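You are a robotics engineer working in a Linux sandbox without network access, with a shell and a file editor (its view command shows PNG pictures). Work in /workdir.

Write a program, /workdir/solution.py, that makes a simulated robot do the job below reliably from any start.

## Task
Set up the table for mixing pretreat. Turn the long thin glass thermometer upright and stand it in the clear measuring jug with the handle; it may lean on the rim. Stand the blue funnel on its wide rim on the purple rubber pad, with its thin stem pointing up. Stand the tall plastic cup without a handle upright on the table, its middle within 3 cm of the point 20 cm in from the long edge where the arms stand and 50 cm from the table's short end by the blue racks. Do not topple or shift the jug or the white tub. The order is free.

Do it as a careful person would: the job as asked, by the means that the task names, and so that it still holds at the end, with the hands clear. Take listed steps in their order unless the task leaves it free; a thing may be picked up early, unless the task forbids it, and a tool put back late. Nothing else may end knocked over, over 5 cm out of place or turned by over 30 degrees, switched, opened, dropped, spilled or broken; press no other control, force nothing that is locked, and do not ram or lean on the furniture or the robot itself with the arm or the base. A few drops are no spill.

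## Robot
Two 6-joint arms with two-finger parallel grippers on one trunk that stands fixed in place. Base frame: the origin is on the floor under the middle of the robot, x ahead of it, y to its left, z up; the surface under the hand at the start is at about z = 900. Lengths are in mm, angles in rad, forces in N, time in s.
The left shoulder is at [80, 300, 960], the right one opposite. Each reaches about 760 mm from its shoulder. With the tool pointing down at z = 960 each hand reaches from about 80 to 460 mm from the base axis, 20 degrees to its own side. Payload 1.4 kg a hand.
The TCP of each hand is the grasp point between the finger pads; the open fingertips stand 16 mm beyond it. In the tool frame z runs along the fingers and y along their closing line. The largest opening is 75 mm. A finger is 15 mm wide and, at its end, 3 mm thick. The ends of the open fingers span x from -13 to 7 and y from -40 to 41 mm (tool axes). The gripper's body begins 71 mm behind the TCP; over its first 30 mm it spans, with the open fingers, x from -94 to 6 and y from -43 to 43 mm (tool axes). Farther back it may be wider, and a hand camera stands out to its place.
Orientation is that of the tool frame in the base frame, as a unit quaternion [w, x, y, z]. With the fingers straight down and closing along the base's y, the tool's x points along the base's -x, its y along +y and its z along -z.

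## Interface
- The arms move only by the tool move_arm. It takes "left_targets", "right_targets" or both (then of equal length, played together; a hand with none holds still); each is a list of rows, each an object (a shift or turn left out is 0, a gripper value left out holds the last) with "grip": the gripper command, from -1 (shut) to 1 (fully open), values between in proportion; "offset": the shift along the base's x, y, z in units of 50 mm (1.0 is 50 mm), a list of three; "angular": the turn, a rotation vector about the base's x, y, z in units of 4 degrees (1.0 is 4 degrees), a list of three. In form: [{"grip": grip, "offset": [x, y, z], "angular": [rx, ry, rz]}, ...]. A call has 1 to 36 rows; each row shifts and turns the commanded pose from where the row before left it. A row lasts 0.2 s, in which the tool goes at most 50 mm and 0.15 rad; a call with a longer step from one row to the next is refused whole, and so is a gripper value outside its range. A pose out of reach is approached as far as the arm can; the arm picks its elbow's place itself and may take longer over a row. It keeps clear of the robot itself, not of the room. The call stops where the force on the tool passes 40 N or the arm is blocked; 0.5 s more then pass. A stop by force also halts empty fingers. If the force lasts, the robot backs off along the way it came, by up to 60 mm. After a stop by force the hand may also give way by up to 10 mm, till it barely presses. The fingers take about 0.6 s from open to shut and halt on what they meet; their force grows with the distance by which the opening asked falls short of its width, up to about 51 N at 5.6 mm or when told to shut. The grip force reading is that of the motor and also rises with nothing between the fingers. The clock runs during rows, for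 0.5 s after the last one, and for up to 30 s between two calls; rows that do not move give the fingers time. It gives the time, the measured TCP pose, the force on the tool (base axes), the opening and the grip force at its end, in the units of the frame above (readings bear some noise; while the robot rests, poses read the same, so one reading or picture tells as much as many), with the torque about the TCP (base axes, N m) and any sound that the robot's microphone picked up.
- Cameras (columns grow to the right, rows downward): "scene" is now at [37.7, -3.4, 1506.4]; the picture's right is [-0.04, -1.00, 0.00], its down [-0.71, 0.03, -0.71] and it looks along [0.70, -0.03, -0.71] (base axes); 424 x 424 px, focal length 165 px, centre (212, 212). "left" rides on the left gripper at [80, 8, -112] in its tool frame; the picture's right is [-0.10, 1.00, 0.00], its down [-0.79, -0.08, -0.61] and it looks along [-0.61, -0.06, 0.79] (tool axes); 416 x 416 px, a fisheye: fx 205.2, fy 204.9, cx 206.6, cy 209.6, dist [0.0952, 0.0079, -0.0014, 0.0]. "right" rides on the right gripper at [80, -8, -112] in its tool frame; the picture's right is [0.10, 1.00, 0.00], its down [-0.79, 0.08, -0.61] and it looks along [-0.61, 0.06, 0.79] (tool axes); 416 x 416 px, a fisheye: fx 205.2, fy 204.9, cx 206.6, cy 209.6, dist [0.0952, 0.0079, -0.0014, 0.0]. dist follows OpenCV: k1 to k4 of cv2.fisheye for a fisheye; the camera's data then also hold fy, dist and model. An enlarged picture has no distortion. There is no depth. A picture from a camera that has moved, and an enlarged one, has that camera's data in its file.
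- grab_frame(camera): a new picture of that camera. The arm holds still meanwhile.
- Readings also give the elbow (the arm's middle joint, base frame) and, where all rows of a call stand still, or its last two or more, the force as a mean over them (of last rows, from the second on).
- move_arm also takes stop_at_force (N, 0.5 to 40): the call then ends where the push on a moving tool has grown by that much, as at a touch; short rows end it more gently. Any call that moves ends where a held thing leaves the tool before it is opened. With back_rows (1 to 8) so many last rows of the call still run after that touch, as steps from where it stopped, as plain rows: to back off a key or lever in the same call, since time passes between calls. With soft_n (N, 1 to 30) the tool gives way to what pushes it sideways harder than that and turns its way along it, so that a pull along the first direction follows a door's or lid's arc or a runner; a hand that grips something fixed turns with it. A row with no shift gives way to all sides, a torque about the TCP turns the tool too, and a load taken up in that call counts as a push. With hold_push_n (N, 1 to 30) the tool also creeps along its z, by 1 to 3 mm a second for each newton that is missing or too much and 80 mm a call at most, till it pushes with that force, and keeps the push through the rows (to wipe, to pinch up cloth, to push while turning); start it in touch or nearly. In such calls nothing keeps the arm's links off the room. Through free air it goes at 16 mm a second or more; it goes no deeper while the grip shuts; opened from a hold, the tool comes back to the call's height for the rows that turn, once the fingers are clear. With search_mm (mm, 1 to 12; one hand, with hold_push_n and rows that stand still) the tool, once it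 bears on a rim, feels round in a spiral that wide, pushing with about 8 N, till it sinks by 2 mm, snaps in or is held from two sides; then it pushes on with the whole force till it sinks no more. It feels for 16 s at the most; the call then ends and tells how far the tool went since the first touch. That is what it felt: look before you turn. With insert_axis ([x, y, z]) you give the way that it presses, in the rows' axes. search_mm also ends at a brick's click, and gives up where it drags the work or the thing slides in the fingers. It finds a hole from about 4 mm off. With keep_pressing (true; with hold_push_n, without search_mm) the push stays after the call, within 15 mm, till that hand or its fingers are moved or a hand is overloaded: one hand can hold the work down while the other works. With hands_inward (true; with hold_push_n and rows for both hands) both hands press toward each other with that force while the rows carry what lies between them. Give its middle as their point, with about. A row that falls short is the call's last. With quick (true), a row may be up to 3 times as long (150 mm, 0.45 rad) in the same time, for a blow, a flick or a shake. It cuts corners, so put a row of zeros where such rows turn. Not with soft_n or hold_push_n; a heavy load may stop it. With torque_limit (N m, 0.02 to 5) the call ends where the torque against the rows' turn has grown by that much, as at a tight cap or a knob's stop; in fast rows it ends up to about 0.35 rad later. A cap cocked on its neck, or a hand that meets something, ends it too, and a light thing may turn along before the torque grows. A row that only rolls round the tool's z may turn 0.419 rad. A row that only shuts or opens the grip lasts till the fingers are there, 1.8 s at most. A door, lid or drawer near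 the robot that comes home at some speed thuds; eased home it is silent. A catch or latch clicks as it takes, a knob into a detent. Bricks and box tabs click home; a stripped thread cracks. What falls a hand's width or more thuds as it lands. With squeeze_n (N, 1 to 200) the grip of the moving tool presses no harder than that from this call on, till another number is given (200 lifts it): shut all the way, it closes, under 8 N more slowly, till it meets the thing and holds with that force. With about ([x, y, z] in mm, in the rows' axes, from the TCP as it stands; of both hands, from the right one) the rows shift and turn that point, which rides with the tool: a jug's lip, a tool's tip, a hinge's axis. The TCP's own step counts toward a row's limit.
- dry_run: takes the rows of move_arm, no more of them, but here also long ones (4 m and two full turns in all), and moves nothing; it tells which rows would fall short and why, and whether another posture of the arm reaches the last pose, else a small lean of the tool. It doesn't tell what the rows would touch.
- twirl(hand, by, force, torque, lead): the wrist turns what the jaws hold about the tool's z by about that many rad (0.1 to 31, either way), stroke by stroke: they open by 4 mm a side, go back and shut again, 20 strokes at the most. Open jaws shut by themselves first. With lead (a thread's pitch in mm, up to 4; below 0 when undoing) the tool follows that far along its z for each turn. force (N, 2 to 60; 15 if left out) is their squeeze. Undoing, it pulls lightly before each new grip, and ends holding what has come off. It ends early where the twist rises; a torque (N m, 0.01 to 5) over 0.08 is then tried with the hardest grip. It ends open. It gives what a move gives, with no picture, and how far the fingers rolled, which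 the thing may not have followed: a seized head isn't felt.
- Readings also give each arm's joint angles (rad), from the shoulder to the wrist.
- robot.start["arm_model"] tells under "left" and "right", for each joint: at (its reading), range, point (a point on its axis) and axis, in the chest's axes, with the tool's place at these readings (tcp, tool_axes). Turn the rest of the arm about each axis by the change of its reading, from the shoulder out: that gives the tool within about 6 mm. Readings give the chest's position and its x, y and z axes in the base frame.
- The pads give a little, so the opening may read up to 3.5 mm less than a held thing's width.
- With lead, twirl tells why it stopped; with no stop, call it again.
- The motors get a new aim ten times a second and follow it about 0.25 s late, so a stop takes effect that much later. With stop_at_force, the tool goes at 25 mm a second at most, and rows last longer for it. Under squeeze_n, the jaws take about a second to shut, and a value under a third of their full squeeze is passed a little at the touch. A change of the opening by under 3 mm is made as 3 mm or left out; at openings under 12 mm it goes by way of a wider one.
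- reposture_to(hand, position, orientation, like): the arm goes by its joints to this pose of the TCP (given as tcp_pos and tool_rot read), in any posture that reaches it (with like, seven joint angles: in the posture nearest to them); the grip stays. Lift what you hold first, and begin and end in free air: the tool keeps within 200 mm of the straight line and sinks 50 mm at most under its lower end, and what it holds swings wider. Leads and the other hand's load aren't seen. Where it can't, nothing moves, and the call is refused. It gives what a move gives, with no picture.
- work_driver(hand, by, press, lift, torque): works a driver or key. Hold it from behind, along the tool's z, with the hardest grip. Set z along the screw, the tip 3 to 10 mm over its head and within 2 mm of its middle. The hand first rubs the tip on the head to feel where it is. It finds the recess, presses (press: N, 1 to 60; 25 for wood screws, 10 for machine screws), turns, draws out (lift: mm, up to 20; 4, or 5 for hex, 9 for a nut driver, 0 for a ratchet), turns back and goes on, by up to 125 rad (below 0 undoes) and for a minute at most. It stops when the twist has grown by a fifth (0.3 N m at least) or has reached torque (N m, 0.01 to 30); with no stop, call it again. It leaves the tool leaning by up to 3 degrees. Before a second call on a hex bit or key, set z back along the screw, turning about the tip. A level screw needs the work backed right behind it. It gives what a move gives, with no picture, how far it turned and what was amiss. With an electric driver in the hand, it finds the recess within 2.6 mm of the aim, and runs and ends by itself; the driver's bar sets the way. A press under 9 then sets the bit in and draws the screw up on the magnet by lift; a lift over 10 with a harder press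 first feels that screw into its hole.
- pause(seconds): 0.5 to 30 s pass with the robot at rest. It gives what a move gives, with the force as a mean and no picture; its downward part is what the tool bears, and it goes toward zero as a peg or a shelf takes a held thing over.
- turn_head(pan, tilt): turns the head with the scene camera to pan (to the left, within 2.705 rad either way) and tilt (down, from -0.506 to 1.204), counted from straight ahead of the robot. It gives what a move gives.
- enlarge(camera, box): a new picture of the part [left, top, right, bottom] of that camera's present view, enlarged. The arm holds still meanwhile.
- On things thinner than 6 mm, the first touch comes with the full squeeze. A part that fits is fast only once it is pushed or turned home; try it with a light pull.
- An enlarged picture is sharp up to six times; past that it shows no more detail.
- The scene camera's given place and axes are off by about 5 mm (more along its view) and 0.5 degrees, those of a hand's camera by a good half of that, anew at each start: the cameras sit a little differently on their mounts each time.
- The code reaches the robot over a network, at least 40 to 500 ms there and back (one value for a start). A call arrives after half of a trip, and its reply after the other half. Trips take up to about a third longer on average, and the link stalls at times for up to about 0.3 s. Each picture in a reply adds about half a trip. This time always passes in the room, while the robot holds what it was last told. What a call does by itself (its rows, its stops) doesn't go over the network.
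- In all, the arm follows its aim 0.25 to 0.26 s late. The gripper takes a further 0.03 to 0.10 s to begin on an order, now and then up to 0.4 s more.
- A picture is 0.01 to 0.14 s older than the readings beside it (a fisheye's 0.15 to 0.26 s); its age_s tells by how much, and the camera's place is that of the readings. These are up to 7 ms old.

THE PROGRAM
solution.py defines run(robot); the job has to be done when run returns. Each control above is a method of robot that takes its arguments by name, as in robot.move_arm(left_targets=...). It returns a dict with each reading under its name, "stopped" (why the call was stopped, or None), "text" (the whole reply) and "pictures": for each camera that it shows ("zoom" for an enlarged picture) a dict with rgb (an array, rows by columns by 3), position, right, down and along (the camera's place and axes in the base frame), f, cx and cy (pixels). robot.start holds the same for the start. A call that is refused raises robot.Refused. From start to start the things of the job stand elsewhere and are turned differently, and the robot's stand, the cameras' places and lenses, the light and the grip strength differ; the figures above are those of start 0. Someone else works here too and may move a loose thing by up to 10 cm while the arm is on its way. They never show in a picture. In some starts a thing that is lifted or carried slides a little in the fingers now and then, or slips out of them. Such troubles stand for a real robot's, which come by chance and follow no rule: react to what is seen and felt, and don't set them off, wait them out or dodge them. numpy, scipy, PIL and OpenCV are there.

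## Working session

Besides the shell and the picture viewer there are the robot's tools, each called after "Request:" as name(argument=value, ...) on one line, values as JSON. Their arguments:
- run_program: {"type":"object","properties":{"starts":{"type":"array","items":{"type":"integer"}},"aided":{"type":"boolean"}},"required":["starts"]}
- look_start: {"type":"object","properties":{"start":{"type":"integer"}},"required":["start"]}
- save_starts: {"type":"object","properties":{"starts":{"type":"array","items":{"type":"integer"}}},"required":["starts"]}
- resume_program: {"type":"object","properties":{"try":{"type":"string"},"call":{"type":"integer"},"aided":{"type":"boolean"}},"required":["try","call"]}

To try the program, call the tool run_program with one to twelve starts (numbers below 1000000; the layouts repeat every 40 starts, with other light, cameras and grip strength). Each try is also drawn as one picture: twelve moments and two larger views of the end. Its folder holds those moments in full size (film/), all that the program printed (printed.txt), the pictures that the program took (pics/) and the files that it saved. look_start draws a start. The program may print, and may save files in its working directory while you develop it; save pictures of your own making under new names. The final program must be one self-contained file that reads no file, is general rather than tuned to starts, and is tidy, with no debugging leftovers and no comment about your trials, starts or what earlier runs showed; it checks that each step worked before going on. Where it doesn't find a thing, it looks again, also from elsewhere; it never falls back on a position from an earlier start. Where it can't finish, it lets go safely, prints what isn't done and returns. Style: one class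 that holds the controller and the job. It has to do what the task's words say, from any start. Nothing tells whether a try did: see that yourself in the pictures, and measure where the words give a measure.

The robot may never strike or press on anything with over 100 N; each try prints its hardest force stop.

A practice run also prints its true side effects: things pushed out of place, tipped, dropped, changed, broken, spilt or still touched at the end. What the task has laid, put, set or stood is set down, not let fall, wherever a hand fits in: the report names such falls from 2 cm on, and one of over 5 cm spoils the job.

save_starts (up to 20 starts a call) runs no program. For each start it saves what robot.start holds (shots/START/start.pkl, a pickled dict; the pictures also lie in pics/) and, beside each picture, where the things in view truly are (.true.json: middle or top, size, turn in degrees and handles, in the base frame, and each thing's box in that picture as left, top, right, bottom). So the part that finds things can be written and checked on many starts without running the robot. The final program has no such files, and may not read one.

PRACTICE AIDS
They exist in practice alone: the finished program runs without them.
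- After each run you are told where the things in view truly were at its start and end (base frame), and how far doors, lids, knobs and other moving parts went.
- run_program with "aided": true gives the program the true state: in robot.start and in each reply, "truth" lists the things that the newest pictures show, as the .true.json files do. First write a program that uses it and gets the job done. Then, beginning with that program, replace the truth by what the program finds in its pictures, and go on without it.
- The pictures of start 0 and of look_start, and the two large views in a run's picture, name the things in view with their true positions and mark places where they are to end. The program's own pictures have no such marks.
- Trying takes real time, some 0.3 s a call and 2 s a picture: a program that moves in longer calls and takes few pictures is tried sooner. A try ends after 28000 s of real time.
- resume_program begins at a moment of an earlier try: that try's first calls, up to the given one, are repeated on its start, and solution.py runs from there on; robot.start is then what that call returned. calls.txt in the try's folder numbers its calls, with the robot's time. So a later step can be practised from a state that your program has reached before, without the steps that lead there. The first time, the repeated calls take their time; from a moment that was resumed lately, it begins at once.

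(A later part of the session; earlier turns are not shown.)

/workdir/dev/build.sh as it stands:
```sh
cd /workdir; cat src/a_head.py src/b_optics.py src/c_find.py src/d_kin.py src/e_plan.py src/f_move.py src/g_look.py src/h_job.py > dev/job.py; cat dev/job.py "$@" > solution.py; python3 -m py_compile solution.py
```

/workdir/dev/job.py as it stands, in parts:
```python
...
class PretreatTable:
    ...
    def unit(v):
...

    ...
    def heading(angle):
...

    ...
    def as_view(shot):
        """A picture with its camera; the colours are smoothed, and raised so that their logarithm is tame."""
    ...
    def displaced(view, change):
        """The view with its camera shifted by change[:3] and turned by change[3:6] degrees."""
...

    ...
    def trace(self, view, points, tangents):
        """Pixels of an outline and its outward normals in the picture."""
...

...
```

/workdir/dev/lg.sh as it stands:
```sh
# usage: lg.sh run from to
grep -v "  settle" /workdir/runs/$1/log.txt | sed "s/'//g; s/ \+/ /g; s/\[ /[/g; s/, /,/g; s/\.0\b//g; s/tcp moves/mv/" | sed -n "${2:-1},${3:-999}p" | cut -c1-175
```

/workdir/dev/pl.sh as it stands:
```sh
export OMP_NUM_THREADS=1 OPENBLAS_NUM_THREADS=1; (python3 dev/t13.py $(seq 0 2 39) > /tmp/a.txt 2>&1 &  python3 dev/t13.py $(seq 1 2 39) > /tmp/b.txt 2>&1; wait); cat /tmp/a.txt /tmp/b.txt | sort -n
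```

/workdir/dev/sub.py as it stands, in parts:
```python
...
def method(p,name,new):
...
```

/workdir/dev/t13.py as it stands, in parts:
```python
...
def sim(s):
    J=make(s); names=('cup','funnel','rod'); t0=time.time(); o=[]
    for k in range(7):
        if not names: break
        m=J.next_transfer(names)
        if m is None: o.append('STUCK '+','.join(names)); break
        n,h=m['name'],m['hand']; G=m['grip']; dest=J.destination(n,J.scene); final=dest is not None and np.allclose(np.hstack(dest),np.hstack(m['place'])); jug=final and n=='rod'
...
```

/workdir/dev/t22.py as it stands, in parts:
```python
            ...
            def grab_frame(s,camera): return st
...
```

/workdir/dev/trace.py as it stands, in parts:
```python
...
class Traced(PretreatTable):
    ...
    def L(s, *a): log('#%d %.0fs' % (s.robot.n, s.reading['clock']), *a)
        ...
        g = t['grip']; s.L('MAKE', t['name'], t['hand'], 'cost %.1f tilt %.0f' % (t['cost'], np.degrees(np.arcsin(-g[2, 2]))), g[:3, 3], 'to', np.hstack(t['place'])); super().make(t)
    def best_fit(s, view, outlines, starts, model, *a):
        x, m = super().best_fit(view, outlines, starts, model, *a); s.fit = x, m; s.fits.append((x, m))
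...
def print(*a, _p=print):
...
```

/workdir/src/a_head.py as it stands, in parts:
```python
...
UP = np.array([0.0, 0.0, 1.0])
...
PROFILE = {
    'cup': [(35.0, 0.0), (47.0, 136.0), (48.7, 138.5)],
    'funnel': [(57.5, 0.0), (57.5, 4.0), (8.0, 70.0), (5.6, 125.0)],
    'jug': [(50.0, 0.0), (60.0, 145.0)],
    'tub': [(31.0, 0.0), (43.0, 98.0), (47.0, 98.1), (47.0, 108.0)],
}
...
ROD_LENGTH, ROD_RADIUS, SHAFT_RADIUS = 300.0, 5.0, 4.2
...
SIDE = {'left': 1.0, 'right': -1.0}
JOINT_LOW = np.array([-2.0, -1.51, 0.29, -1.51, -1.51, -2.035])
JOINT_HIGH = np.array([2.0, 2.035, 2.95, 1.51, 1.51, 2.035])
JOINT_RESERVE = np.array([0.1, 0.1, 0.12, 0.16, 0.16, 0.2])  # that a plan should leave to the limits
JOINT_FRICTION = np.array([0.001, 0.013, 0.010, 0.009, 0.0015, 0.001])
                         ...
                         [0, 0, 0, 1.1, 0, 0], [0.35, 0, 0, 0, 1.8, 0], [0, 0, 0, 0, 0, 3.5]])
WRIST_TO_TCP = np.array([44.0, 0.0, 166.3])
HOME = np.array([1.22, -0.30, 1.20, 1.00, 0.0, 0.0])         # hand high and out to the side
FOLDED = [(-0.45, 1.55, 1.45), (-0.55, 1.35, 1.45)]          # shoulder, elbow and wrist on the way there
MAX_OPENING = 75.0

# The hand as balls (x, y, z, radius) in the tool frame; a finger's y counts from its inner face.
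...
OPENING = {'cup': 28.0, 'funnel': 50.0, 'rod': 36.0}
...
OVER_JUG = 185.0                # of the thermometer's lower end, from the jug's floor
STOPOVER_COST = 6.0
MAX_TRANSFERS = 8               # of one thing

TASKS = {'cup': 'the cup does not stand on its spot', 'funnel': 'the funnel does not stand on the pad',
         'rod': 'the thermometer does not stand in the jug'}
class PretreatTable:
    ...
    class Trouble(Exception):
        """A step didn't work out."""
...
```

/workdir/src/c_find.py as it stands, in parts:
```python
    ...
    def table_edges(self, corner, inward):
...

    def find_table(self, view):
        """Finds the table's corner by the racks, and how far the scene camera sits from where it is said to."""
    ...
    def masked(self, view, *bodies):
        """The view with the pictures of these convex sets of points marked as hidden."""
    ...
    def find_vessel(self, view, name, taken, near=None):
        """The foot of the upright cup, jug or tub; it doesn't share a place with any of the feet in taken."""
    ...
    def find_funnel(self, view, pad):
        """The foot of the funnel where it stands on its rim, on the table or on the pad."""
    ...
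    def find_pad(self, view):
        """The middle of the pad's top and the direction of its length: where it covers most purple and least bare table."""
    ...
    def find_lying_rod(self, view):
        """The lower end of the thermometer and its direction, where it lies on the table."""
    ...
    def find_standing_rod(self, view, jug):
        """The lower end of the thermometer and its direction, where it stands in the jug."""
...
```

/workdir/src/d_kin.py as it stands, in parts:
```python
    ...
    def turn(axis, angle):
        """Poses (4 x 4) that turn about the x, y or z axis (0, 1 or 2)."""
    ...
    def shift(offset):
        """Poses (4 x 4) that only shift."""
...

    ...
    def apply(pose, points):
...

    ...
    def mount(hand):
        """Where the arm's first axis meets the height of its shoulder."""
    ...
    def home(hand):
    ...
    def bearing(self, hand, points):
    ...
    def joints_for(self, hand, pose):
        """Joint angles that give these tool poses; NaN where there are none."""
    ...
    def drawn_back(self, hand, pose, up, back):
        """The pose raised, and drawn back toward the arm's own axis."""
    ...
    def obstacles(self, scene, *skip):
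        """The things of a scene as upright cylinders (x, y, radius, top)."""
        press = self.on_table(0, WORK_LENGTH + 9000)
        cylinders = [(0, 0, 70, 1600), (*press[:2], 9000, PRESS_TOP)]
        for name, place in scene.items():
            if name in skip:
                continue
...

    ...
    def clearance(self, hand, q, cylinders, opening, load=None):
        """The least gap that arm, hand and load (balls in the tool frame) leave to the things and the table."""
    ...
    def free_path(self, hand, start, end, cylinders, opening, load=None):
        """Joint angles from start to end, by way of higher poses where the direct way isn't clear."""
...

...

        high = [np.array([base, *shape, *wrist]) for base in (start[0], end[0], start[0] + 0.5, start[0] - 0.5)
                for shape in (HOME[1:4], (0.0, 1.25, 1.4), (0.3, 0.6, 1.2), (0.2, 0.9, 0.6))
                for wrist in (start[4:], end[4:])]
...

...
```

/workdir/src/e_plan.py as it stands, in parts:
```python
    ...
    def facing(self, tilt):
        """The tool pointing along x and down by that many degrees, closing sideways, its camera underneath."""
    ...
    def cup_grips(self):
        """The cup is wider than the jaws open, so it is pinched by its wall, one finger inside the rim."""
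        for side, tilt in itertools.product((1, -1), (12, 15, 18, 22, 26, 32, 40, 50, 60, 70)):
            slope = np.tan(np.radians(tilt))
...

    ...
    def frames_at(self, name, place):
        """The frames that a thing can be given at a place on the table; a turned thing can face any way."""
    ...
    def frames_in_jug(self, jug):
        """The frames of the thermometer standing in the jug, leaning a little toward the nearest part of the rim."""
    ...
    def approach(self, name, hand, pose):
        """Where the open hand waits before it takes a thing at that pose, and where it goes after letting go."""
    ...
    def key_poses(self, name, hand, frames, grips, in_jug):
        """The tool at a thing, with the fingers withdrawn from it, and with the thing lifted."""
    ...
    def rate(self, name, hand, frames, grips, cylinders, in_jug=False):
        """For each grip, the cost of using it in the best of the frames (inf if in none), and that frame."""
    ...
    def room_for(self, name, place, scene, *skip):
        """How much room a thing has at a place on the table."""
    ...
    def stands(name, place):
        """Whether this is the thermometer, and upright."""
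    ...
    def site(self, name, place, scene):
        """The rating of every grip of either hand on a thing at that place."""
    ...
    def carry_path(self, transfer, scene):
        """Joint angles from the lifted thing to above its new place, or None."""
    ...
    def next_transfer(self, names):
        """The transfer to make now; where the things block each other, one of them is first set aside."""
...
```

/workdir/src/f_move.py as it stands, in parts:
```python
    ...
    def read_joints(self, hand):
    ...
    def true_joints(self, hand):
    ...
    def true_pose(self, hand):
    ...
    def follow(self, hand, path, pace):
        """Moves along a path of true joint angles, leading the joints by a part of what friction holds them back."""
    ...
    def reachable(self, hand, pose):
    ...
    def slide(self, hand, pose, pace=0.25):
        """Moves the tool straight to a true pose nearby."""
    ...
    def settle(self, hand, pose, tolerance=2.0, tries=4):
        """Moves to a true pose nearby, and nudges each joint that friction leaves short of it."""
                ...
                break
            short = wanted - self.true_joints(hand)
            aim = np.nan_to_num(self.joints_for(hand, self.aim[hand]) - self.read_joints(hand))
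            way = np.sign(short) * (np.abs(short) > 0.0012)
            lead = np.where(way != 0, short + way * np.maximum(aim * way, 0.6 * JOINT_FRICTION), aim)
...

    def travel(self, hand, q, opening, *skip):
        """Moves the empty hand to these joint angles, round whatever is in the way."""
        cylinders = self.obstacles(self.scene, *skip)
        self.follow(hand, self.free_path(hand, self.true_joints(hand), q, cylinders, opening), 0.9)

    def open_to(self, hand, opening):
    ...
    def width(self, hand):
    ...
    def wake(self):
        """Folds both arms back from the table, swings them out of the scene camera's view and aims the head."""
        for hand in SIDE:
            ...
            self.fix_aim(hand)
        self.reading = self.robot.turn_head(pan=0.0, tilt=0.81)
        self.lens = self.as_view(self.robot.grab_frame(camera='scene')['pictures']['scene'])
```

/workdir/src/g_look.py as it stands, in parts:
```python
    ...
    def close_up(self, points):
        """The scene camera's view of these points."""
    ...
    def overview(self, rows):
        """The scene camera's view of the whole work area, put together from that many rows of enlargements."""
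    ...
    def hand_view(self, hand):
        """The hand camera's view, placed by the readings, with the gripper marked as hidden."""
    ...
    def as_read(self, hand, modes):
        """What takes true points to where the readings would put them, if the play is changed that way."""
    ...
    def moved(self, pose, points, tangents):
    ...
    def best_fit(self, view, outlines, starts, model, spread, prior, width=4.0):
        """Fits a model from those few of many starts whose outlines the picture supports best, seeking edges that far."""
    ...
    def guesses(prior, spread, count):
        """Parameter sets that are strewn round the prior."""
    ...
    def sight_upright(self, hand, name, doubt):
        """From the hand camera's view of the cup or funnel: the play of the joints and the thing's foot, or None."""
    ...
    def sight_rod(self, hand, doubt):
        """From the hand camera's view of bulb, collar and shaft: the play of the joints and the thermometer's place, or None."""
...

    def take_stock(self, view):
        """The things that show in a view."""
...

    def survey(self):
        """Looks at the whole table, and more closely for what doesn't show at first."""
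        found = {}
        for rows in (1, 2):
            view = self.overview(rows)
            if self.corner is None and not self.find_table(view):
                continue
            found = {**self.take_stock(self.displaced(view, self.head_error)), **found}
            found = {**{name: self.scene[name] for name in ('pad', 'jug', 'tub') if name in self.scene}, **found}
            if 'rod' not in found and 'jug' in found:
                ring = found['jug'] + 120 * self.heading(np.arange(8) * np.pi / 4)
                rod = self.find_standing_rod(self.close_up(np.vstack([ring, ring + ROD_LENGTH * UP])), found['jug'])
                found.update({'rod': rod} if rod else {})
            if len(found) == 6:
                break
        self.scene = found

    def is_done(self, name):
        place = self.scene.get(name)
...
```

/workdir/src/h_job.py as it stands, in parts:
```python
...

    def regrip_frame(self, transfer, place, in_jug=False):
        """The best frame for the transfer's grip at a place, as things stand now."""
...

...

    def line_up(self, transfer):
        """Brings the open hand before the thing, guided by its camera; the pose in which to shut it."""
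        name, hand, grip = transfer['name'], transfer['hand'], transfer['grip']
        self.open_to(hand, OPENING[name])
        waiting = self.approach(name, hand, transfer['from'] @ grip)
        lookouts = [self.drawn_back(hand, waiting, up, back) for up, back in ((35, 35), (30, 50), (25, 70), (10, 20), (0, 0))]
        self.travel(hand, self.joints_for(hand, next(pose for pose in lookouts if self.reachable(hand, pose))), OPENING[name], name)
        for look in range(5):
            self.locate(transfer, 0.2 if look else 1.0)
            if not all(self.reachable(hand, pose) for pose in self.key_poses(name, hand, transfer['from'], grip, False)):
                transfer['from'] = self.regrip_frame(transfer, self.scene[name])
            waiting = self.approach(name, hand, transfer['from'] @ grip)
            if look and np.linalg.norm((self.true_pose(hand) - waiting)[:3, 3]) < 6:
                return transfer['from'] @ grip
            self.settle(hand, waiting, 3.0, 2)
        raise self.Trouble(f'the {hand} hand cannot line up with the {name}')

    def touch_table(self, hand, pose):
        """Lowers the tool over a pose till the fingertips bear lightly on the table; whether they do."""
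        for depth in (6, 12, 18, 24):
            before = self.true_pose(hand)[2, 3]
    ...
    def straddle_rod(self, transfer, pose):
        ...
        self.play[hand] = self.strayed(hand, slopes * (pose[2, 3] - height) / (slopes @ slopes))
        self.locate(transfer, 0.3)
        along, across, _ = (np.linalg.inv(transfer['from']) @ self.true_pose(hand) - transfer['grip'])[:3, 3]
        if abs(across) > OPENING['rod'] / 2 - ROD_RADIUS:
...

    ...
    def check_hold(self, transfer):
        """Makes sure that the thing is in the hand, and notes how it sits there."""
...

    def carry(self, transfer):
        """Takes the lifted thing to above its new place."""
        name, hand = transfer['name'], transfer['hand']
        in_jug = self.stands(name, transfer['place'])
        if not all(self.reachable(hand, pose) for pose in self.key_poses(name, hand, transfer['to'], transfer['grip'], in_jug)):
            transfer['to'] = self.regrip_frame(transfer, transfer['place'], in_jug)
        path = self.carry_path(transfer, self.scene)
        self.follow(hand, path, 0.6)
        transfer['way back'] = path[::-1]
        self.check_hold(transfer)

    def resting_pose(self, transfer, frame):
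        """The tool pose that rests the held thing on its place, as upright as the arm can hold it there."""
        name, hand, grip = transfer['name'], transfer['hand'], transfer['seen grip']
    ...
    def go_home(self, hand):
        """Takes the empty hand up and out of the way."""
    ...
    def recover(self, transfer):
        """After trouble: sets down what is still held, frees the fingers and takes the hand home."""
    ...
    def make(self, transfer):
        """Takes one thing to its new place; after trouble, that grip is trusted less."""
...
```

```bash
cd /workdir && python3 - <<'E'
import sys; sys.path.insert(0,'dev'); from sub import *
sub('src/a_head.py',"[-2.0, -1.51, 0.29, -1.51, -1.51, -2.035]","[-2.0, -1.51, 0.42, -1.51, -1.51, -2.035]")
sub('src/a_head.py',"JOINT_RESERVE = np.array([0.1, 0.1, 0.12, 0.16, 0.16, 0.2])  #","JOINT_RESERVE = np.array([0.1, 0.1, 0.25, 0.16, 0.16, 0.2])  #")
sub('src/a_head.py',"WRIST_TO_TCP =","FLEX = np.array([0, -0.5, 1, -0.5, 0, 0])                    # hardly moves the tool of a stretched arm\nWRIST_TO_TCP =")
sub('src/a_head.py',"MAX_OPENING = 75.0\n","LOOKOUT = (0.0, 1.25, 1.4)                                   # and with the hand's camera over the table\nMAX_OPENING = 75.0\n")
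sub('src/a_head.py',"STOPOVER_COST = 6.0\nMAX_TRANSFERS = 8               # of one thing\n",
"""FAR = {'cup': 700.0, 'funnel': 752.0}                   # from the arm's axis; a farther thing is first swept nearer
SWEPT_AT = {'cup': (41.0, 66.0), 'funnel': (7.5, 90.0)}  # radius and height, low enough for it not to tip
STOPOVER_COST = 6.0
MAX_TRANSFERS, MAX_SWEEPS = 8, 16                        # of one thing
""")
sub('src/d_kin.py',"(HOME[1:4], (0.0, 1.25, 1.4), (0.3","(HOME[1:4], LOOKOUT, (0.3")
sub('src/f_move.py',"""            short = wanted - self.true_joints(hand)
""","""            short = wanted - self.true_joints(hand)
            short -= FLEX * short[2] * np.clip(2.5 - 2.5 * wanted[2], 0, 1)
""")
sub('src/e_plan.py',"(12, 15, 18, 22, 26, 32, 40, 50, 60, 70)","(15, 18, 22, 26, 32, 40, 50, 60, 70)")
open('src/e_plan.py','a').write('''    def sweep_poses(self, name, hand, side, slant, overlap):
        """Shut fingers that come beside a thing, push it sideways and draw it toward the arm as they go; and where it ends."""
        (radius, height), foot, stroke = SWEPT_AT[name], self.scene[name], 1.5 * overlap + 4
        track = np.array([(-60, -16), (overlap, -10), (overlap, 1), (overlap - stroke, stroke), (overlap - stroke - 60, stroke - 20)])
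        frame = self.shift(foot) @ self.turn(2, self.bearing(hand, foot) + side * slant)
        tips = self.shift(np.c_[track[:, 0], side * (track[:, 1] - radius), np.full(len(track), height)])
        poses = frame @ tips @ self.facing(5) @ self.turn(2, side * np.pi / 2) @ self.shift([-7, 0, -16])
        return poses, self.apply(frame, stroke * np.array([[-0.33, side, 0]]))[0]

    def best_sweep(self, name, hand, sides):
        """The sweep of this hand that brings a thing the most nearer and leaves it room, or None."""
        cylinders, foot, options = self.obstacles(self.scene, name), self.scene[name], []
        for side, slant, overlap in itertools.product(sides, np.radians(np.arange(-12, 20, 3)), range(4, 46, 2)):
            poses, place = self.sweep_poses(name, hand, side, slant, overlap)
            q = self.joints_for(hand, poses)
            if not np.isnan(q).any() and self.clearance(hand, q, cylinders, 0).min() > 8:
                room = min(self.room_for(name, p, self.scene) for p in (place, (foot + place) / 2))
                gain = np.linalg.norm(foot - self.mount(hand)) - np.linalg.norm(place - self.mount(hand))
                if room > 10 and gain > 1:
                    options.append({'worth': gain * min(room + 20, 70), 'name': name, 'hand': hand, 'side': side, 'poses': poses})
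        return max(options, key=lambda sweep: sweep['worth'], default=None)

    def next_sweep(self, names):
        """A sweep for one of these things that stands too far off for a sure grip, or None."""
        for name in names:
            distance, hand = min((np.hypot(*(self.scene[name] - self.mount(hand))[:2]), hand) for hand in SIDE)
            sweep = self.best_sweep(name, hand, (1, -1)) if distance > FAR[name] else None
            if sweep is not None:
                return sweep
        return None

''')
method('src/h_job.py','regrip_frame','''
    def within_reach(self, transfer, end):
        """Whether the arm, with the play that it has, gets to the transfer's poses at that end ('from' or 'to')."""
        name, hand = transfer['name'], transfer['hand']
        in_jug = end == 'to' and self.stands(name, transfer['place'])
        return all(self.reachable(hand, pose) for pose in self.key_poses(name, hand, transfer[end], transfer['grip'], in_jug))

    def revise(self, transfer):
        """Chooses the hand's grip anew, now that the play of its joints is known."""
        name, hand, place = transfer['name'], transfer['hand'], transfer['place']
        options = self.transfers(name, self.site(name, self.scene[name], self.scene), self.site(name, place, self.scene), place)
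        options = [option for option in options if option['hand'] == hand]
        if not options:
            raise self.Trouble(f'the {hand} hand has no room for a grip')
        transfer.update(options[0])
''')
method('src/h_job.py','locate','''
    def locate(self, name, hand, doubt):
        """Finds a thing with the hand's camera, and by it where the hand truly is; the origin of the thing's frame."""
        sight = self.sight_rod(hand, doubt) if name == 'rod' else self.sight_upright(hand, name, doubt)
        if sight is None:
            raise self.Trouble(f'the {hand} hand does not see the {name} where it was')
        self.play[hand], self.scene[name] = sight
        return self.scene[name][0] if name == 'rod' else self.scene[name]

    def come_near(self, name, hand, pose, opening):
        """Takes the empty hand to a little short of a pose, from where its camera sees the thing."""
        lookouts = [self.drawn_back(hand, pose, up, back) for up, back in ((35, 35), (30, 50), (25, 70), (10, 20), (0, 0))]
        self.open_to(hand, opening)
        self.travel(hand, self.joints_for(hand, next((p for p in lookouts if self.reachable(hand, p)), pose)), opening)
''')
method('src/h_job.py','line_up','''
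    def line_up(self, transfer):
        """Brings the open hand before the thing, guided by its camera; the pose in which to shut it."""
        name, hand, looks = transfer['name'], transfer['hand'], 0
        for _ in range(7):
            if looks == 0:
                self.come_near(name, hand, self.approach(name, hand, transfer['from'] @ transfer['grip']), OPENING[name])
            transfer['from'][:3, 3] = self.locate(name, hand, 0.2 if looks else 1.0)
            looks += 1
            pose = transfer['from'] @ transfer['grip']
            waiting = self.approach(name, hand, pose)
            if not (self.within_reach(transfer, 'from') and self.within_reach(transfer, 'to')):
                self.revise(transfer)
                looks = 0
            elif looks > 1 and np.linalg.norm((self.true_pose(hand) - waiting)[:3, 3]) < 6:
                return pose
            else:
                self.settle(hand, waiting, 3.0, 2)
        raise self.Trouble(f'the {hand} hand cannot line up with the {name}')
''')
sub('src/h_job.py',"        self.locate(transfer, 0.3)\n","        transfer['from'][:3, 3] = self.locate('rod', hand, 0.3)\n")
method('src/h_job.py','carry','''
    def carry(self, transfer):
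        """Takes the lifted thing to above its new place."""
        name, hand, place = transfer['name'], transfer['hand'], transfer['place']
        if not self.within_reach(transfer, 'to'):
            in_jug = self.stands(name, place)
            frames = self.frames_in_jug(place[0]) if in_jug else self.frames_at(name, place)
            transfer['to'] = self.rate(name, hand, frames, transfer['grip'][None], self.obstacles(self.scene, name), in_jug)[1][0]
        path = self.carry_path(transfer, self.scene)
        self.follow(hand, path, 0.6)
        transfer['way back'] = path[::-1]
        self.check_hold(transfer)
''')
method('src/h_job.py','run','''
    def draw_nearer(self, sweep):
        """Sweeps a far thing a little nearer, guided by the hand's camera."""
        name, hand, side = sweep['name'], sweep['hand'], sweep['side']
        try:
            self.come_near(name, hand, sweep['poses'][0], 0)
            for look in range(2):
                self.locate(name, hand, 0.2 if look else 1.0)
                sweep = self.best_sweep(name, hand, (side,))
                if sweep is None:
                    raise self.Trouble(f'the {hand} hand does not get beside it')
                self.settle(hand, sweep['poses'][look], 3.0, 2)
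            for pose, pace in zip(sweep['poses'][2:], (0.1, 0.12, 0.3)):
                self.slide(hand, pose, pace)
            self.go_home(hand)
        except (self.Trouble, self.robot.Refused) as trouble:
            print(f'Drawing the {name} nearer: {trouble}')
            self.recover({'name': name, 'hand': hand})
        self.play[hand] = np.zeros(6)

    def work(self):
        """Makes one step after the other, with a new look at the table after each."""
        transfers, sweeps = dict.fromkeys(TASKS, MAX_TRANSFERS), dict.fromkeys(FAR, MAX_SWEEPS)
        while True:
            self.survey()
            names = tuple(name for name in TASKS if transfers[name] and name in self.scene and not self.is_done(name))
            if sweep := self.next_sweep([name for name in names if sweeps.get(name)]):
                sweeps[sweep['name']] -= 1
                self.draw_nearer(sweep)
            elif transfer := self.next_transfer(names):
                transfers[transfer['name']] -= 1
                self.make(transfer)
            else:
                return

    def run(self):
        try:
            self.wake()
            self.work()
        except (self.Trouble, self.robot.Refused) as trouble:
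            print(f'Giving up: {trouble}')
        undone = [text for name, text in TASKS.items() if not self.is_done(name)]
        print('Not done: ' + '; '.join(undone) if undone else 'The table is set.')

''')
sub('src/f_move.py','''    def travel(self, hand, q, opening, *skip):
        """Moves the empty hand to these joint angles, round whatever is in the way."""
        cylinders = self.obstacles(self.scene, *skip)
        self.follow(hand, self.free_path(hand, self.true_joints(hand), q, cylinders, opening), 0.9)
''','''    def travel(self, hand, q, opening):
        """Moves the empty hand to these joint angles, round whatever is in the way."""
        self.follow(hand, self.free_path(hand, self.true_joints(hand), q, self.obstacles(self.scene), opening), 0.9)
''')
E
tail -20 src/h_job.py; tail -5 src/e_plan.py; cat dev/t10.py
```

```text
            if sweep := self.next_sweep([name for name in names if sweeps.get(name)]):
                sweeps[sweep['name']] -= 1
                self.draw_nearer(sweep)
            elif transfer := self.next_transfer(names):
                transfers[transfer['name']] -= 1
                self.make(transfer)
            else:
                return

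    def run(self):
        try:
            self.wake()
            self.work()
        except (self.Trouble, self.robot.Refused) as trouble:
            print(f'Giving up: {trouble}')
        undone = [text for name, text in TASKS.items() if not self.is_done(name)]
        print('Not done: ' + '; '.join(undone) if undone else 'The table is set.')

def run(robot):
    PretreatTable(robot).run()
            sweep = self.best_sweep(name, hand, (1, -1)) if distance > FAR[name] else None
            if sweep is not None:
                return sweep
        return None

import sys,glob,pickle,time,numpy as np
np.set_printoptions(precision=1,suppress=True,linewidth=200)
exec(''.join(open('src/'+f).read() for f in ('a_head.py','b_optics.py','c_find.py')))
for f in sorted(glob.glob('runs/01[12]_*/survey.pkl')):
    d=pickle.load(open(f,'rb')); J=PretreatTable.__new__(PretreatTable); t0=time.time(); T={t['name']:t for t in d['truth']}
    tl=[J.as_view(t) for t in d['tiles']]; v=J.stitch([tl[i] for i in (1,0,2,4,3,5)])
    ok=J.find_table(v); v=J.displaced(v,J.head_error); o=[f[9:-11],ok,J.corner[:2]]
    pad=J.find_pad(v); fun=J.find_funnel(v,pad); rod=J.find_lying_rod(v); V={'funnel':fun}; w=J.without(v,'funnel',fun); M=[]
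    for n in ('cup','jug','tub'):
        r=J.find_vessel(w,n,V.values())
        if r is not None: V[n]=r; w=J.without(w,n,r)
    def c(n,back=0): return np.array(T[n]['centre'])-back*J.heading(np.radians(T[n]['yaw']))
    E=lambda a,b:None if a is None else (a-b)[:2].round().astype(int)
    print(*o,'pad',pad and E(pad[0],c('rubber pad')),'fun',E(fun,c('funnel',10)),'cup',E(V.get('cup'),c('plastic cup')),'jug',E(V.get('jug'),c('measuring jug',15)),'tub',E(V.get('tub'),c('white ink tub')),'rod',rod and E(rod[0]+150*rod[1],c('lab thermometer')),np.array(M).astype(int))
```

```bash
cd /workdir && python3 - <<'E'
import sys; sys.path.insert(0,'dev'); from sub import *
sub('src/h_job.py',"""            transfer['to'] = self.rate(name, hand, frames, transfer['grip'][None], self.obstacles(self.scene, name), in_jug)[1][0]
""","""            (cost,), (transfer['to'],) = self.rate(name, hand, frames, transfer['grip'][None], self.obstacles(self.scene, name), in_jug)
            if not np.isfinite(cost):
                raise self.Trouble(f'the {hand} hand has no room to set it down')
""")
sub('src/h_job.py',"            self.wake()\n","            self.wake()\n            self.face_table()\n")
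sub('src/h_job.py',"'The table is set.')\n\ndef run","'The table is set.')\n\n\ndef run")
sub('src/f_move.py',"""        self.reading = self.robot.turn_head(pan=0.0, tilt=0.81)
        self.lens = self.as_view(self.robot.grab_frame(camera='scene')['pictures']['scene'])
""","")
sub('src/f_move.py',"Folds both arms back from the table, swings them out of the scene camera's view and aims the head.","Folds both arms back from the table and swings them out of the scene camera's view.")
method('src/c_find.py','without','''
    def without(self, view, feet):
        """The view with upright things, given by name and foot, marked as hidden."""
        for name, foot in feet.items():
            rings = [foot + r * self.heading(np.linspace(0, 2 * np.pi, 24)) + z * UP for r, z in PROFILE[name]]
            view = self.masked(view, *(np.vstack(pair) for pair in zip(rings, rings[1:])))
        return view
''')
method('src/g_look.py','take_stock','''
    def face_table(self):
        """Aims the head at the table and finds its edges."""
        for tilt, rows in ((0.81, 1), (0.81, 2), (0.73, 2), (0.89, 2)):
            self.reading = self.robot.turn_head(pan=0.0, tilt=tilt)
            self.lens = self.as_view(self.robot.grab_frame(camera='scene')['pictures']['scene'])
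            if self.find_table(self.overview(rows)):
                return
        raise self.Trouble('the table does not show')

    def view_from(self, hand, bearing):
        """The hand camera's view from high over the near edge, set right by the table's edges."""
        self.travel(hand, np.array([bearing, *LOOKOUT, 0, 0]), self.width(hand))
        view, edges = self.hand_view(hand), self.table_edges(self.corner, self.inward)

        def parts(x):
            return [self.moved(self.as_read(hand, x), *edge) for edge in edges]

        prior, spread = np.zeros(6), np.ones(6)
        starts = self.guesses(prior, spread, 3000)
        outlines = [np.concatenate(column, 1) for column in zip(*parts(starts))]
        x, _ = self.best_fit(view, outlines, starts, lambda x, _: [(view, *part) for part in parts(x)], spread, prior, 6)
        (eye,), axes = self.moved(np.linalg.inv(self.as_read(hand, x)), view['eye'][None], view['axes'])
        return dict(view, eye=eye, axes=axes)

    def take_stock(self, view):
        """Adds to the scene what it lacks and the view shows."""
        for name in THINGS:
            feet = {other: foot for other, foot in self.scene.items() if other in PROFILE}
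            if name in self.scene:
                continue
            if name == 'pad':
                place = self.find_pad(view)
            elif name == 'rod':
                place = self.find_lying_rod(view)
            elif name == 'funnel':
                place = self.find_funnel(view, self.scene.get('pad'))
            else:
                place = self.find_vessel(self.without(view, feet), name, feet.values())
            if place is not None:
                self.scene[name] = place

    def look_in_jug(self, view=None):
        """Adds the thermometer to a scene that lacks it, if it stands in the jug."""
        if 'jug' in self.scene and 'rod' not in self.scene:
            ring = self.scene['jug'] + 120 * self.heading(np.arange(8) * np.pi / 4)
            place = self.find_standing_rod(view or self.close_up(np.vstack([ring, ring + ROD_LENGTH * UP])), self.scene['jug'])
            if place is not None:
                self.scene['rod'] = place
''')
method('src/g_look.py','survey','''
    def survey(self):
        """Looks at the whole table; for what doesn't show, it looks more closely, and then with the hands' cameras."""
        unmoved, self.scene = {name: place for name, place in self.scene.items() if name not in TASKS}, {}
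        for rows in (1, 2):
            if len(self.scene) < len(THINGS):
                self.take_stock(self.displaced(self.overview(rows), self.head_error))
                self.scene = {**unmoved, **self.scene}
                self.look_in_jug()
        for hand in SIDE:
            for bearing in (0.1, -0.4, -0.9):
                if len(self.scene) < len(THINGS):
                    view = self.view_from(hand, SIDE[hand] * bearing)
                    self.take_stock(view)
                    self.look_in_jug(view)
            if abs(self.read_joints(hand) - self.home(hand)).max() > 0.3:
                self.go_home(hand)
''')
sub('src/a_head.py',"TASKS = {","THINGS = ('pad', 'rod', 'funnel', 'cup', 'jug', 'tub')\nTASKS = {")
sub('src/d_kin.py',"""        for name, place in scene.items():
            if name in skip:""","""        for name, place in {**({'rod': (None, UP)} if 'jug' in scene else {}), **scene}.items():
            if name in skip:""")
sub('src/d_kin.py','''"""The things of a scene as upright cylinders (x, y, radius, top)."""''','''"""The things of a scene as upright cylinders (x, y, radius, top); a thermometer that isn't found may stand in the jug."""''')
# trace
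s=open('dev/trace.py').read()
s=s.replace("    def best_fit(s,","    def draw_nearer(s, t):\n        s.L('SWEEP', t['name'], t['hand'], t['side'], 'worth %.0f' % (t['worth'] / 70), 'D %.0f' % np.hypot(*(s.scene[t['name']] - s.mount(t['hand']))[:2])); super().draw_nearer(t)\n    def revise(s, t):\n        a = t['number']; super().revise(t); s.L('  REVISE', a, t['number'], 'cost %.1f' % t['cost'])\n    def best_fit(s,",1)
open('dev/trace.py','w').write(s)
s=open('dev/t13.py').read()
s=s.replace("        m=J.next_transfer(names)\n","""        while w:=J.next_sweep([n for n in names if n in FAR]):
            n,h=w['name'],w['hand']; P=w['poses']; v=(P[3]-P[2])[:2,3]; u=J.unit(P[0][:2,2]); lat=np.array([-u[1],u[0]])*w['side']; L=v@lat
            J.scene[n]=J.scene[n]+np.append(L*lat-0.33*L*u,0); o.append('%s%+d %.0f'%(n[0].upper(),w['side'],np.hypot(*(J.scene[n]-J.mount(h))[:2])))
        m=J.next_transfer(names)
""")
open('dev/t13.py','w').write(s)
E
sh dev/build.sh dev/trace.py; time sh dev/pl.sh
```

```text
0 c:l t31 c0 up30 | f:l t14 c1 up42 | r:r t82 c4 up425 4s
1 c:l t25 c1 up30 | f:l t4 c2 up42 | r:r t90 c2 up449 4s
2 C-1 755 | C+1 743 | C-1 726 | C-1 701 | C+1 667 | f:r t31 c1 up42 | r*:r t62 c2 up30 | c:l t25 c1 up55 | r:r t90 c1 up429 7s
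3 f:l t31 c1 up42 | r:l t77 c1 up376 | c:l t31 c0 up30 4s
4 f:l t22 c1 up42 | r:r t82 c2 up475 | c:l t25 c1 up55 5s
5 f:l t31 c1 up42 | c*:l t31 c0 up55 | c:r t39 c0 up30 | r:r t90 c1 up399 10s
6 r*:r t49 c6 up30 | f:r t7 c2 up42 | r*:l t49 c3 up30 | r:r t74 c4 up426 | c:l t21 c3 up30 13s
7 f:l t14 c1 up42 | c:l t39 c0 up30 | r*:l t74 c1 up30 | r:r t77 c1 up431 8s
8 f:l t31 c1 up42 | r:l t73 c4 up395 | c:l t31 c0 up30 8s
9 f:l t31 c1 up42 | r*:r t74 c1 up30 | r:r t77 c1 up430 | c:l t25 c1 up30 8s
10 f:l t22 c1 up42 | c:l t21 c3 up30 | r*:r t73 c2 up30 | r:r t82 c3 up449 5s
11 f:l t31 c1 up42 | r*:l t74 c1 up30 | r:r t77 c1 up430 | c:l t39 c0 up30 5s
12 f:r t22 c1 up42 | r*:l t60 c4 up30 | r:r t74 c3 up433 | c:l t39 c0 up30 11s
13 f:l t22 c1 up42 | r*:r t49 c5 up30 | r:r t77 c1 up430 | c:l t25 c1 up30 5s
14 f:r t22 c1 up42 | c:l t31 c0 up55 | r:r t77 c1 up456 8s
15 C+1 679 | F-1 740 | f:r t0 c6 up42 | r*:r t74 c1 up30 | c:l t25 c2 up30 | r:r t90 c0 up404 10s
16 C-1 720 | C-1 697 | f:l t31 c1 up42 | r*:r t60 c4 up30 | c:l t21 c5 up30 | r:r t77 c1 up431 4s
17 C+1 755 | C+1 743 | C+1 726 | C+1 703 | C+1 681 | r:r t82 c4 up411 | c:l t25 c3 up55 | f:l t4 c2 up42 6s
18 f:l t22 c1 up42 | r*:r t74 c1 up30 | c:l t39 c0 up30 | r:r t82 c2 up385 7s
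19 C+1 698 | f:l t14 c1 up42 | c:l t21 c5 up30 | r:r t82 c2 up430 3s
20 f:r t31 c1 up42 | r:r t82 c3 up421 | c:l t25 c2 up30 2s
21 f:l t31 c1 up42 | r:l t73 c7 up370 | c:l t31 c0 up30 5s
22 C+1 773 | C-1 767 | C+1 759 | C-1 749 | C+1 734 | C-1 714 | C-1 684 | F-1 745 | f:r t4 c2 up42 | c*:l t21 c3 up30 | c:r t39 c0 up30 | r*:r t74 c1 up30 | r:r t90 c0 up424 10s
23 C+1 748 | C-1 734 | C+1 714 | C-1 683 | F-1 757 | F-1 745 | r*:r t90 c0 up30 | c:l t21 c3 up30 | f:r t4 c2 up42 | r:r t90 c1 up415 7s
24 C-1 719 | C-1 692 | f:l t22 c1 up42 | c:l t21 c4 up30 | r*:r t74 c2 up30 | r:r t90 c1 up392 6s
25 C-1 682 | r*:r t74 c1 up30 | c:l t25 c3 up30 | f:l t0 c4 up42 | r:r t90 c0 up424 7s
26 C-1 764 | C+1 755 | C-1 744 | C+1 727 | C-1 703 | C+1 670 | f:l t14 c1 up42 | r*:l t62 c2 up30 | r:r t77 c2 up451 | c*:l t25 c1 up55 | c:r t39 c0 up30 14s
27 f:r t31 c1 up42 | r:l t82 c2 up392 | c:l t39 c0 up30 6s
28 r*:r t74 c1 up30 | f*:r t0 c7 up30 | f:l t31 c1 up42 | c:l t25 c2 up30 | r:r t90 c0 up392 29s
29 C+1 703 | C-1 676 | f:l t14 c1 up42 | r*:l t62 c3 up30 | c:l t21 c3 up30 | r:r t74 c4 up451 7s
30 C-1 667 | f:l t7 c2 up42 | r*:l t74 c1 up30 | r:r t74 c3 up426 | c:l t25 c1 up30 10s
31 f:l t22 c1 up42 | r:r t90 c1 up428 | c:l t39 c0 up30 2s
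32 f:l t31 c1 up42 | r*:r t74 c1 up30 | r:r t77 c1 up447 | c:l t31 c0 up30 4s
33 C-1 689 | f:l t31 c1 up42 | c:l t21 c3 up55 | r*:r t74 c1 up30 | r:r t90 c0 up424 7s
34 f:l t22 c1 up42 | c:l t39 c0 up55 | r:r t90 c1 up449 5s
35 r*:l t49 c4 up30 | f:r t0 c8 up42 | r:r t77 c1 up377 | c:l t21 c3 up30 18s
36 f:l t14 c1 up42 | r:r t82 c4 up411 | c:l t25 c1 up30 3s
37 C+1 728 | C-1 708 | C+1 675 | F+1 769 | F+1 762 | F+1 754 | F+1 744 | c*:l t25 c1 up55 | c:r t39 c0 up30 | f:l t4 c2 up42 | r*:r t74 c1 up30 | r:r t90 c1 up449 15s
38 f:l t14 c1 up42 | r*:r t90 c1 up30 | c:l t25 c1 up30 | r:r t90 c0 up424 4s
39 f:r t22 c1 up42 | r*:l t74 c1 up30 | c:l t31 c0 up30 | r:l t74 c3 up395 11s
real	2m38.357s
user	4m49.828s
sys	0m4.024s
```

Request:
run_program(starts=[22,37,23,2], aided=true)

```text
start 22: the program ran to its end; ended at 649 s after 278 calls; force stops 0; side effects: none; picture: runs/021_start22/film.png
truly, at the start (base frame, mm): lab thermometer middle [477.0, -67.0, 905.0], turned -118.0 degrees; measuring jug middle [547.0, -429.0, 972.0], turned -144.0 degrees; funnel middle [802.0, -131.0, 962.0], turned 79.0 degrees; rubber pad middle [477.0, 209.0, 906.0], turned -57.0 degrees; plastic cup middle [827.0, 170.0, 970.0], turned 42.0 degrees; white table far end top [780.0, -220.0, 900.0], turned 0.0 degrees; white ink tub middle [977.0, 41.0, 954.0], turned 60.0 degrees
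truly, at the end (base frame, mm): lab thermometer middle [507.0, -418.0, 1053.0], turned -180.0 degrees; measuring jug middle [547.0, -429.0, 972.0], turned -144.0 degrees; funnel middle [471.0, 215.0, 974.0], turned 125.0 degrees; rubber pad middle [477.0, 209.0, 906.0], turned -57.0 degrees; plastic cup middle [843.0, 177.0, 970.0], turned 44.0 degrees; white table far end top [780.0, -220.0, 900.0], turned 0.0 degrees; white ink tub middle [977.0, 41.0, 954.0], turned 60.0 degrees
Drawing the cup nearer: the left hand does not get beside it
Drawing the cup nearer: the left hand does not get beside it
Drawing the cup nearer: the left hand does not get beside it
Drawing the cup nearer: the left hand does not get beside it
Drawing the cup nearer: the left hand does not get beside it
Drawing the cup nearer: the left hand does not get beside it
Drawing the cup nearer: the left hand does not get beside it
Drawing the cup nearer: the left hand does not get beside it
Drawing the cup nearer: the left hand does not get beside it
Drawing the cup nearer: the left hand does not get beside it
Drawing the cup nearer: the left hand does not get beside it
Drawing the cup nearer: the left hand does not get beside it
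Drawing the cup nearer: the left hand does not get beside it
Not done: the cup does not stand on its spot

start 37: the program ran to its end; ended at 438 s after 237 calls; force stops 0; side effects: none; picture: runs/021_start37/film.png
truly, at the start (base frame, mm): lab thermometer middle [516.0, 0.0, 905.0], turned -148.0 degrees; measuring jug middle [574.0, -373.0, 972.0], turned 119.0 degrees; funnel middle [765.0, 2.0, 962.0], turned -178.0 degrees; rubber pad middle [505.0, 199.0, 906.0], turned 43.0 degrees; plastic cup middle [786.0, 141.0, 970.0], turned -7.0 degrees; white table far end top [780.0, -220.0, 900.0], turned 0.0 degrees; white ink tub middle [952.0, -15.0, 954.0], turned 54.0 degrees
truly, at the end (base frame, mm): lab thermometer middle [543.0, -383.0, 1028.0], turned 174.0 degrees; measuring jug middle [574.0, -373.0, 972.0], turned 119.0 degrees; funnel middle [492.0, 181.0, 974.0], turned -137.0 degrees; rubber pad middle [505.0, 199.0, 906.0], turned 43.0 degrees; plastic cup middle [591.0, -203.0, 970.0], turned -33.0 degrees; white ink tub middle [952.0, -15.0, 954.0], turned 54.0 degrees
The table is set.

start 23: the program ran to its end; ended at 577 s after 314 calls; force stops 0; side effects: none; picture: runs/021_start23/film.png
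truly, at the start (base frame, mm): lab thermometer middle [437.0, -204.0, 905.0], turned -132.0 degrees; measuring jug middle [501.0, -494.0, 972.0], turned -5.0 degrees; funnel middle [830.0, -271.0, 962.0], turned 62.0 degrees; rubber pad middle [516.0, 132.0, 906.0], turned -90.0 degrees; plastic cup middle [796.0, 115.0, 970.0], turned 32.0 degrees; white table far end top [680.0, -220.0, 900.0], turned 0.0 degrees; white ink tub middle [1006.0, -31.0, 954.0], turned 98.0 degrees; sleeve hoop middle [427.0, -804.0, 989.0], turned -16.0 degrees; sleeve hoop middle [443.0, -810.0, 974.0], turned 0.0 degrees
truly, at the end (base frame, mm): lab thermometer middle [445.0, -483.0, 1027.0], turned 150.0 degrees; measuring jug middle [501.0, -494.0, 972.0], turned -5.0 degrees; funnel middle [513.0, 116.0, 974.0], turned 146.0 degrees; rubber pad middle [516.0, 132.0, 906.0], turned -90.0 degrees; plastic cup middle [505.0, -198.0, 970.0], turned 57.0 degrees; white table far end top [680.0, -220.0, 900.0], turned 0.0 degrees; white ink tub middle [1006.0, -31.0, 954.0], turned 98.0 degrees; sleeve hoop middle [427.0, -804.0, 989.0], turned -16.0 degrees
truly, parts that move: second cuff lock turns from 0 (shut) to 100 (open) degrees: -1 at the start, -1 to -1 on the way, -1 at the end
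Moving the funnel: the right arm stopped: out of reach
Not done: the thermometer does not stand in the jug

start 2: the program ran to its end; ended at 232 s after 126 calls; force stops 0; side effects: none; picture: runs/021_start2/film.png
truly, at the start (base frame, mm): lab thermometer middle [666.0, -251.0, 905.0], turned 178.0 degrees; measuring jug middle [452.0, -507.0, 972.0], turned -53.0 degrees; funnel middle [681.0, -100.0, 962.0], turned 97.0 degrees; rubber pad middle [541.0, 85.0, 906.0], turned 104.0 degrees; plastic cup middle [815.0, 185.0, 970.0], turned 56.0 degrees; white table far end top [680.0, -220.0, 900.0], turned 0.0 degrees; white ink tub middle [920.0, -127.0, 954.0], turned 86.0 degrees; sleeve hoop middle [427.0, -804.0, 989.0], turned -16.0 degrees; sleeve hoop middle [443.0, -810.0, 974.0], turned 0.0 degrees
truly, at the end (base frame, mm): lab thermometer middle [390.0, -489.0, 1052.0], turned -179.0 degrees; measuring jug middle [451.0, -506.0, 972.0], turned -53.0 degrees; funnel middle [531.0, 94.0, 974.0], turned 122.0 degrees; rubber pad middle [541.0, 85.0, 906.0], turned 104.0 degrees; plastic cup middle [503.0, -206.0, 970.0], turned 11.0 degrees; white table far end top [680.0, -220.0, 900.0], turned 0.0 degrees; white ink tub middle [920.0, -127.0, 954.0], turned 86.0 degrees
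Drawing the cup nearer: the left hand does not see the cup where it was
The table is set.
```

```bash
cd /workdir && head -40 runs/021_start22/log.txt | sed "s/'//g; s/ \+/ /g; s/\[ /[/g; s/, /,/g; s/\.0\b//g; s/tcp moves/mv/; s/pad:.*cup:/cup:/; s/,jug:.*//" | cut -c1-170; echo; sh dev/lg.sh 021_start2 | head -24 | sed "s/pad:.*cup:/cup:/; s/,jug:.*//"
```

```text
#16 23s SURVEY {cup: [825,169,900]
#16 23s SWEEP cup left 1 worth 6 D 776
#19 37s sight [-0.2 -2.1 2.2 -2. -0.3 1.5] [2.6 3.3] [56. 0. 27.] mv [-7. 0.3 15.2] TRUE [827,170,970] y42 t0 z[900,1040]
#21 42s settle [737.7 131.3 967.4] err [0.8 1.2 -1.1] calls 2
#22 42s sight [-0.3 -2. 2.1 -1.8 -0.4 1.7] [4.4 0.3] [55. 0. 8.] mv [0.1 -0.3 -1.7] TRUE [827,170,970] y42 t0 z[900,1040]
#25 48s settle [809.3 119.3 967.4] err [-0.2 -0.8 -6.6] calls 3
#32 61s SURVEY {cup: [831,174,900]} []
#32 61s SWEEP cup left -1 worth 4 D 782
#35 72s sight [0.7 -2.6 3.5 -3.4 1.9 2.2] [4.5 -1.2] [51. 98. 29.] mv [-11.2 3. 13.4] TRUE [833,174,970] y46 t0 z[900,1040]
#37 77s settle [760.3 237.1 967.4] err [0.8 -0. 0.9] calls 2
#38 77s sight [0.7 -2.3 3.3 -3.1 1.9 2.1] [3. 0.1] [47. 88. 12.] mv [0.6 0.1 -2.4] TRUE [833,174,970] y46 t0 z[900,1040]
#41 83s settle [829.2 230.8 967.4] err [1.2 2.5 -3.5] calls 3
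#48 96s SURVEY {cup: [835,171,900]} []
#48 96s SWEEP cup left 1 worth 3 D 785
#51 107s sight [-0.3 -2.1 2.1 -1.9 -0.9 1.1] [2.8 4.4] [60. 0. 35.] mv [-7. 0.6 15.8] TRUE [836,172,970] y43 t0 z[900,1040]
#53 112s settle [745.2 138.5 967.4] err [-0.5 -0.8 -1. ] calls 2
#54 112s sight [-0.4 -1.9 1.9 -1.6 -1. 1.5] [4.9 0.3] [54. 0. 9.] mv [0.2 -0.3 -2. ] TRUE [836,172,970] y43 t0 z[900,1040]
#56 117s settle [814. 124.8 967.4] err [0.4 -1. 1.6] calls 2
#63 131s SURVEY {cup: [842,176,900]} []
#63 131s SWEEP cup left 1 worth 2 D 791
#66 142s sight [-0.3 -2.1 2.4 -2.4 -0.7 1.1] [3.1 3.7] [57. 0. 39.] mv [-7.4 0.5 15.5] TRUE [843,177,970] y44 t0 z[900,1040]
#69 148s settle [751. 146.7 967.4] err [-0.9 -1. -3.7] calls 3
#70 148s sight [-0.3 -2. 2.3 -2.2 -0.8 1.5] [4.4 -0.7] [53. 0. 19.] mv [0.2 0.1 -1.6] TRUE [843,177,970] y44 t0 z[900,1040]
PRINT Drawing the cup nearer: the left hand does not get beside it
#70 148s RECOVER None
#75 158s SURVEY {cup: [842,176,900]} []
#75 158s SWEEP cup left 1 worth 2 D 791
#78 169s sight [-0.4 -2.1 2.2 -2.1 -0.9 1.1] [3.1 4.3] [58. 0. 38.] mv [-7. 0.5 15.7] TRUE [843,177,970] y44 t0 z[900,1040]
#79 173s settle [751.1 147.2 967.4] err [-1.4 -0.2 2.6] calls 1
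#80 173s sight [-0.4 -1.9 2.1 -1.9 -1. 1.6] [4.7 0.2] [54. 0. 15.] mv [0.2 -0.2 -1.6] TRUE [843,177,970] y44 t0 z[900,1040]
PRINT Drawing the cup nearer: the left hand does not get beside it
#80 173s RECOVER None
#85 182s SURVEY {cup: [842,176,900]} []
#85 182s SWEEP cup left -1 worth 2 D 791
#88 193s sight [0.6 -2.7 3.6 -3.3 1.7 2.1] [4.7 -1.2] [52. 98. 22.] mv [-10.9 2.7 13.6] TRUE [843,177,970] y44 t0 z[900,1040]
PRINT Drawing the cup nearer: the left hand does not get beside it
#88 193s RECOVER None
#93 202s SURVEY {cup: [842,176,900]} []
#93 202s SWEEP cup left 1 worth 2 D 791
#96 213s sight [-0.3 -2. 2.2 -2.3 -0.8 1.2] [3.5 3.9] [60. 0. 37.] mv [-7. 0.6 15.5] TRUE [843,177,970] y44 t0 z[900,1040]

#14 18s SURVEY {cup: [814,188,900]
#14 18s SWEEP cup left -1 worth 10 D 762
#17 29s sight [0.6 2.9 -4.3 3.4 -0.9 5.8] [-8.6 4.8] [31. 84. 1.] mv [12.6 10.3 -16.8] TRUE [724,192,970] y55 t0 z[900,1040]
#19 32s sight [0.6 4.2 -5.9 4.9 -1. 6.8] [-2.2 0.1] [20. 30. 1.] mv [3.7 0.5 -9.1] TRUE [724,192,970] y55 t0 z[900,1040]
PRINT Drawing the cup nearer: the left hand does not see the cup where it was
#19 32s RECOVER None
#24 39s SURVEY {cup: [722,195,900]} []
#24 39s MAKE funnel right cost 0.7 tilt 32 [-1.7 0. 107.1] to [537. 86.2 912. ]
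#27 51s sight [0.1 -0.9 1.6 -1.9 -0.5 0.5] [2.7 0. ] [91. 76. 86.] mv [-0.7 2.7 2.8] TRUE [681,-100,962] y97 t0 z[900,1025]
#30 55s sight [0.1 -0.7 1.5 -1.8 -0.6 0.5] [1.1 -1.6] [90. 72. 86.] mv [0.2 0.7 -1.2] TRUE [681,-100,962] y97 t0 z[900,1025]
#33 62s shut w 15.8 16.6
#36 65s held [-1 0 1 -1 0 87] True foot [674.3 -113.1 929.7] tilt 0 w 15.8 TRUE [670,-105,990] y97 t0 z[928,1053]
#38 69s held [0 -1 0 0 0 87] True foot [526.9 73.7 936.6] tilt 1 w 15.8 TRUE [521,82,997] y121 t1 z[933,1061]
#49 86s SURVEY {cup: [722,194,900]} [funnel]
#49 86s MAKE rod right cost 1.8 tilt 62 [211.7 -0. 12.7] to [358.1 20.9 905. -0. -1. 0. ]
#52 96s sight [0. 0.8 -0.8 0.5 -0.5 0.6] [-0.7 -0.9] [yellow] [72.] mv [0.7 2.2 -2.5] TRUE [666,-251,905] y178 t0 z[900,911]
#55 99s sight [0. 0.9 -0.9 0.6 -0.6 0.4] [0.9 -2.7] [yellow] [74.] mv [-0.1 0.1 -0.4] TRUE [666,-251,905] y178 t0 z[900,911]
#60 107s touch True [604. -249.9 917.7] err [0.1 -0.2 -5.4] calls 2
#61 107s sight [0. 0.1 -0.1 -0.1 -0.5 0.5] [2.5 1.1] [yellow] [70.] mv [-0.7 -0.2 -2.6] TRUE [666,-251,905] y178 t0 z[900,911]
#62 111s shut w 9.6 30.4
#67 123s touch True [358.1 -193. 917.7] err [1.9 3.4 -2.7] calls 2
#73 135s SURVEY {cup: [722,194,900]} [funnel]
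#73 135s MAKE cup left cost 1.1 tilt 26 [-0.1 47.1 138.2] to [498.1 -198.9 900. ]
#76 145s sight [0. 0.6 -0.8 1.3 -0.1 5.3] [1.4 -0.4] [69. 98. 44.] mv [-1. 4.4 -4.3] TRUE [724,192,970] y55 t0 z[900,1040]
```

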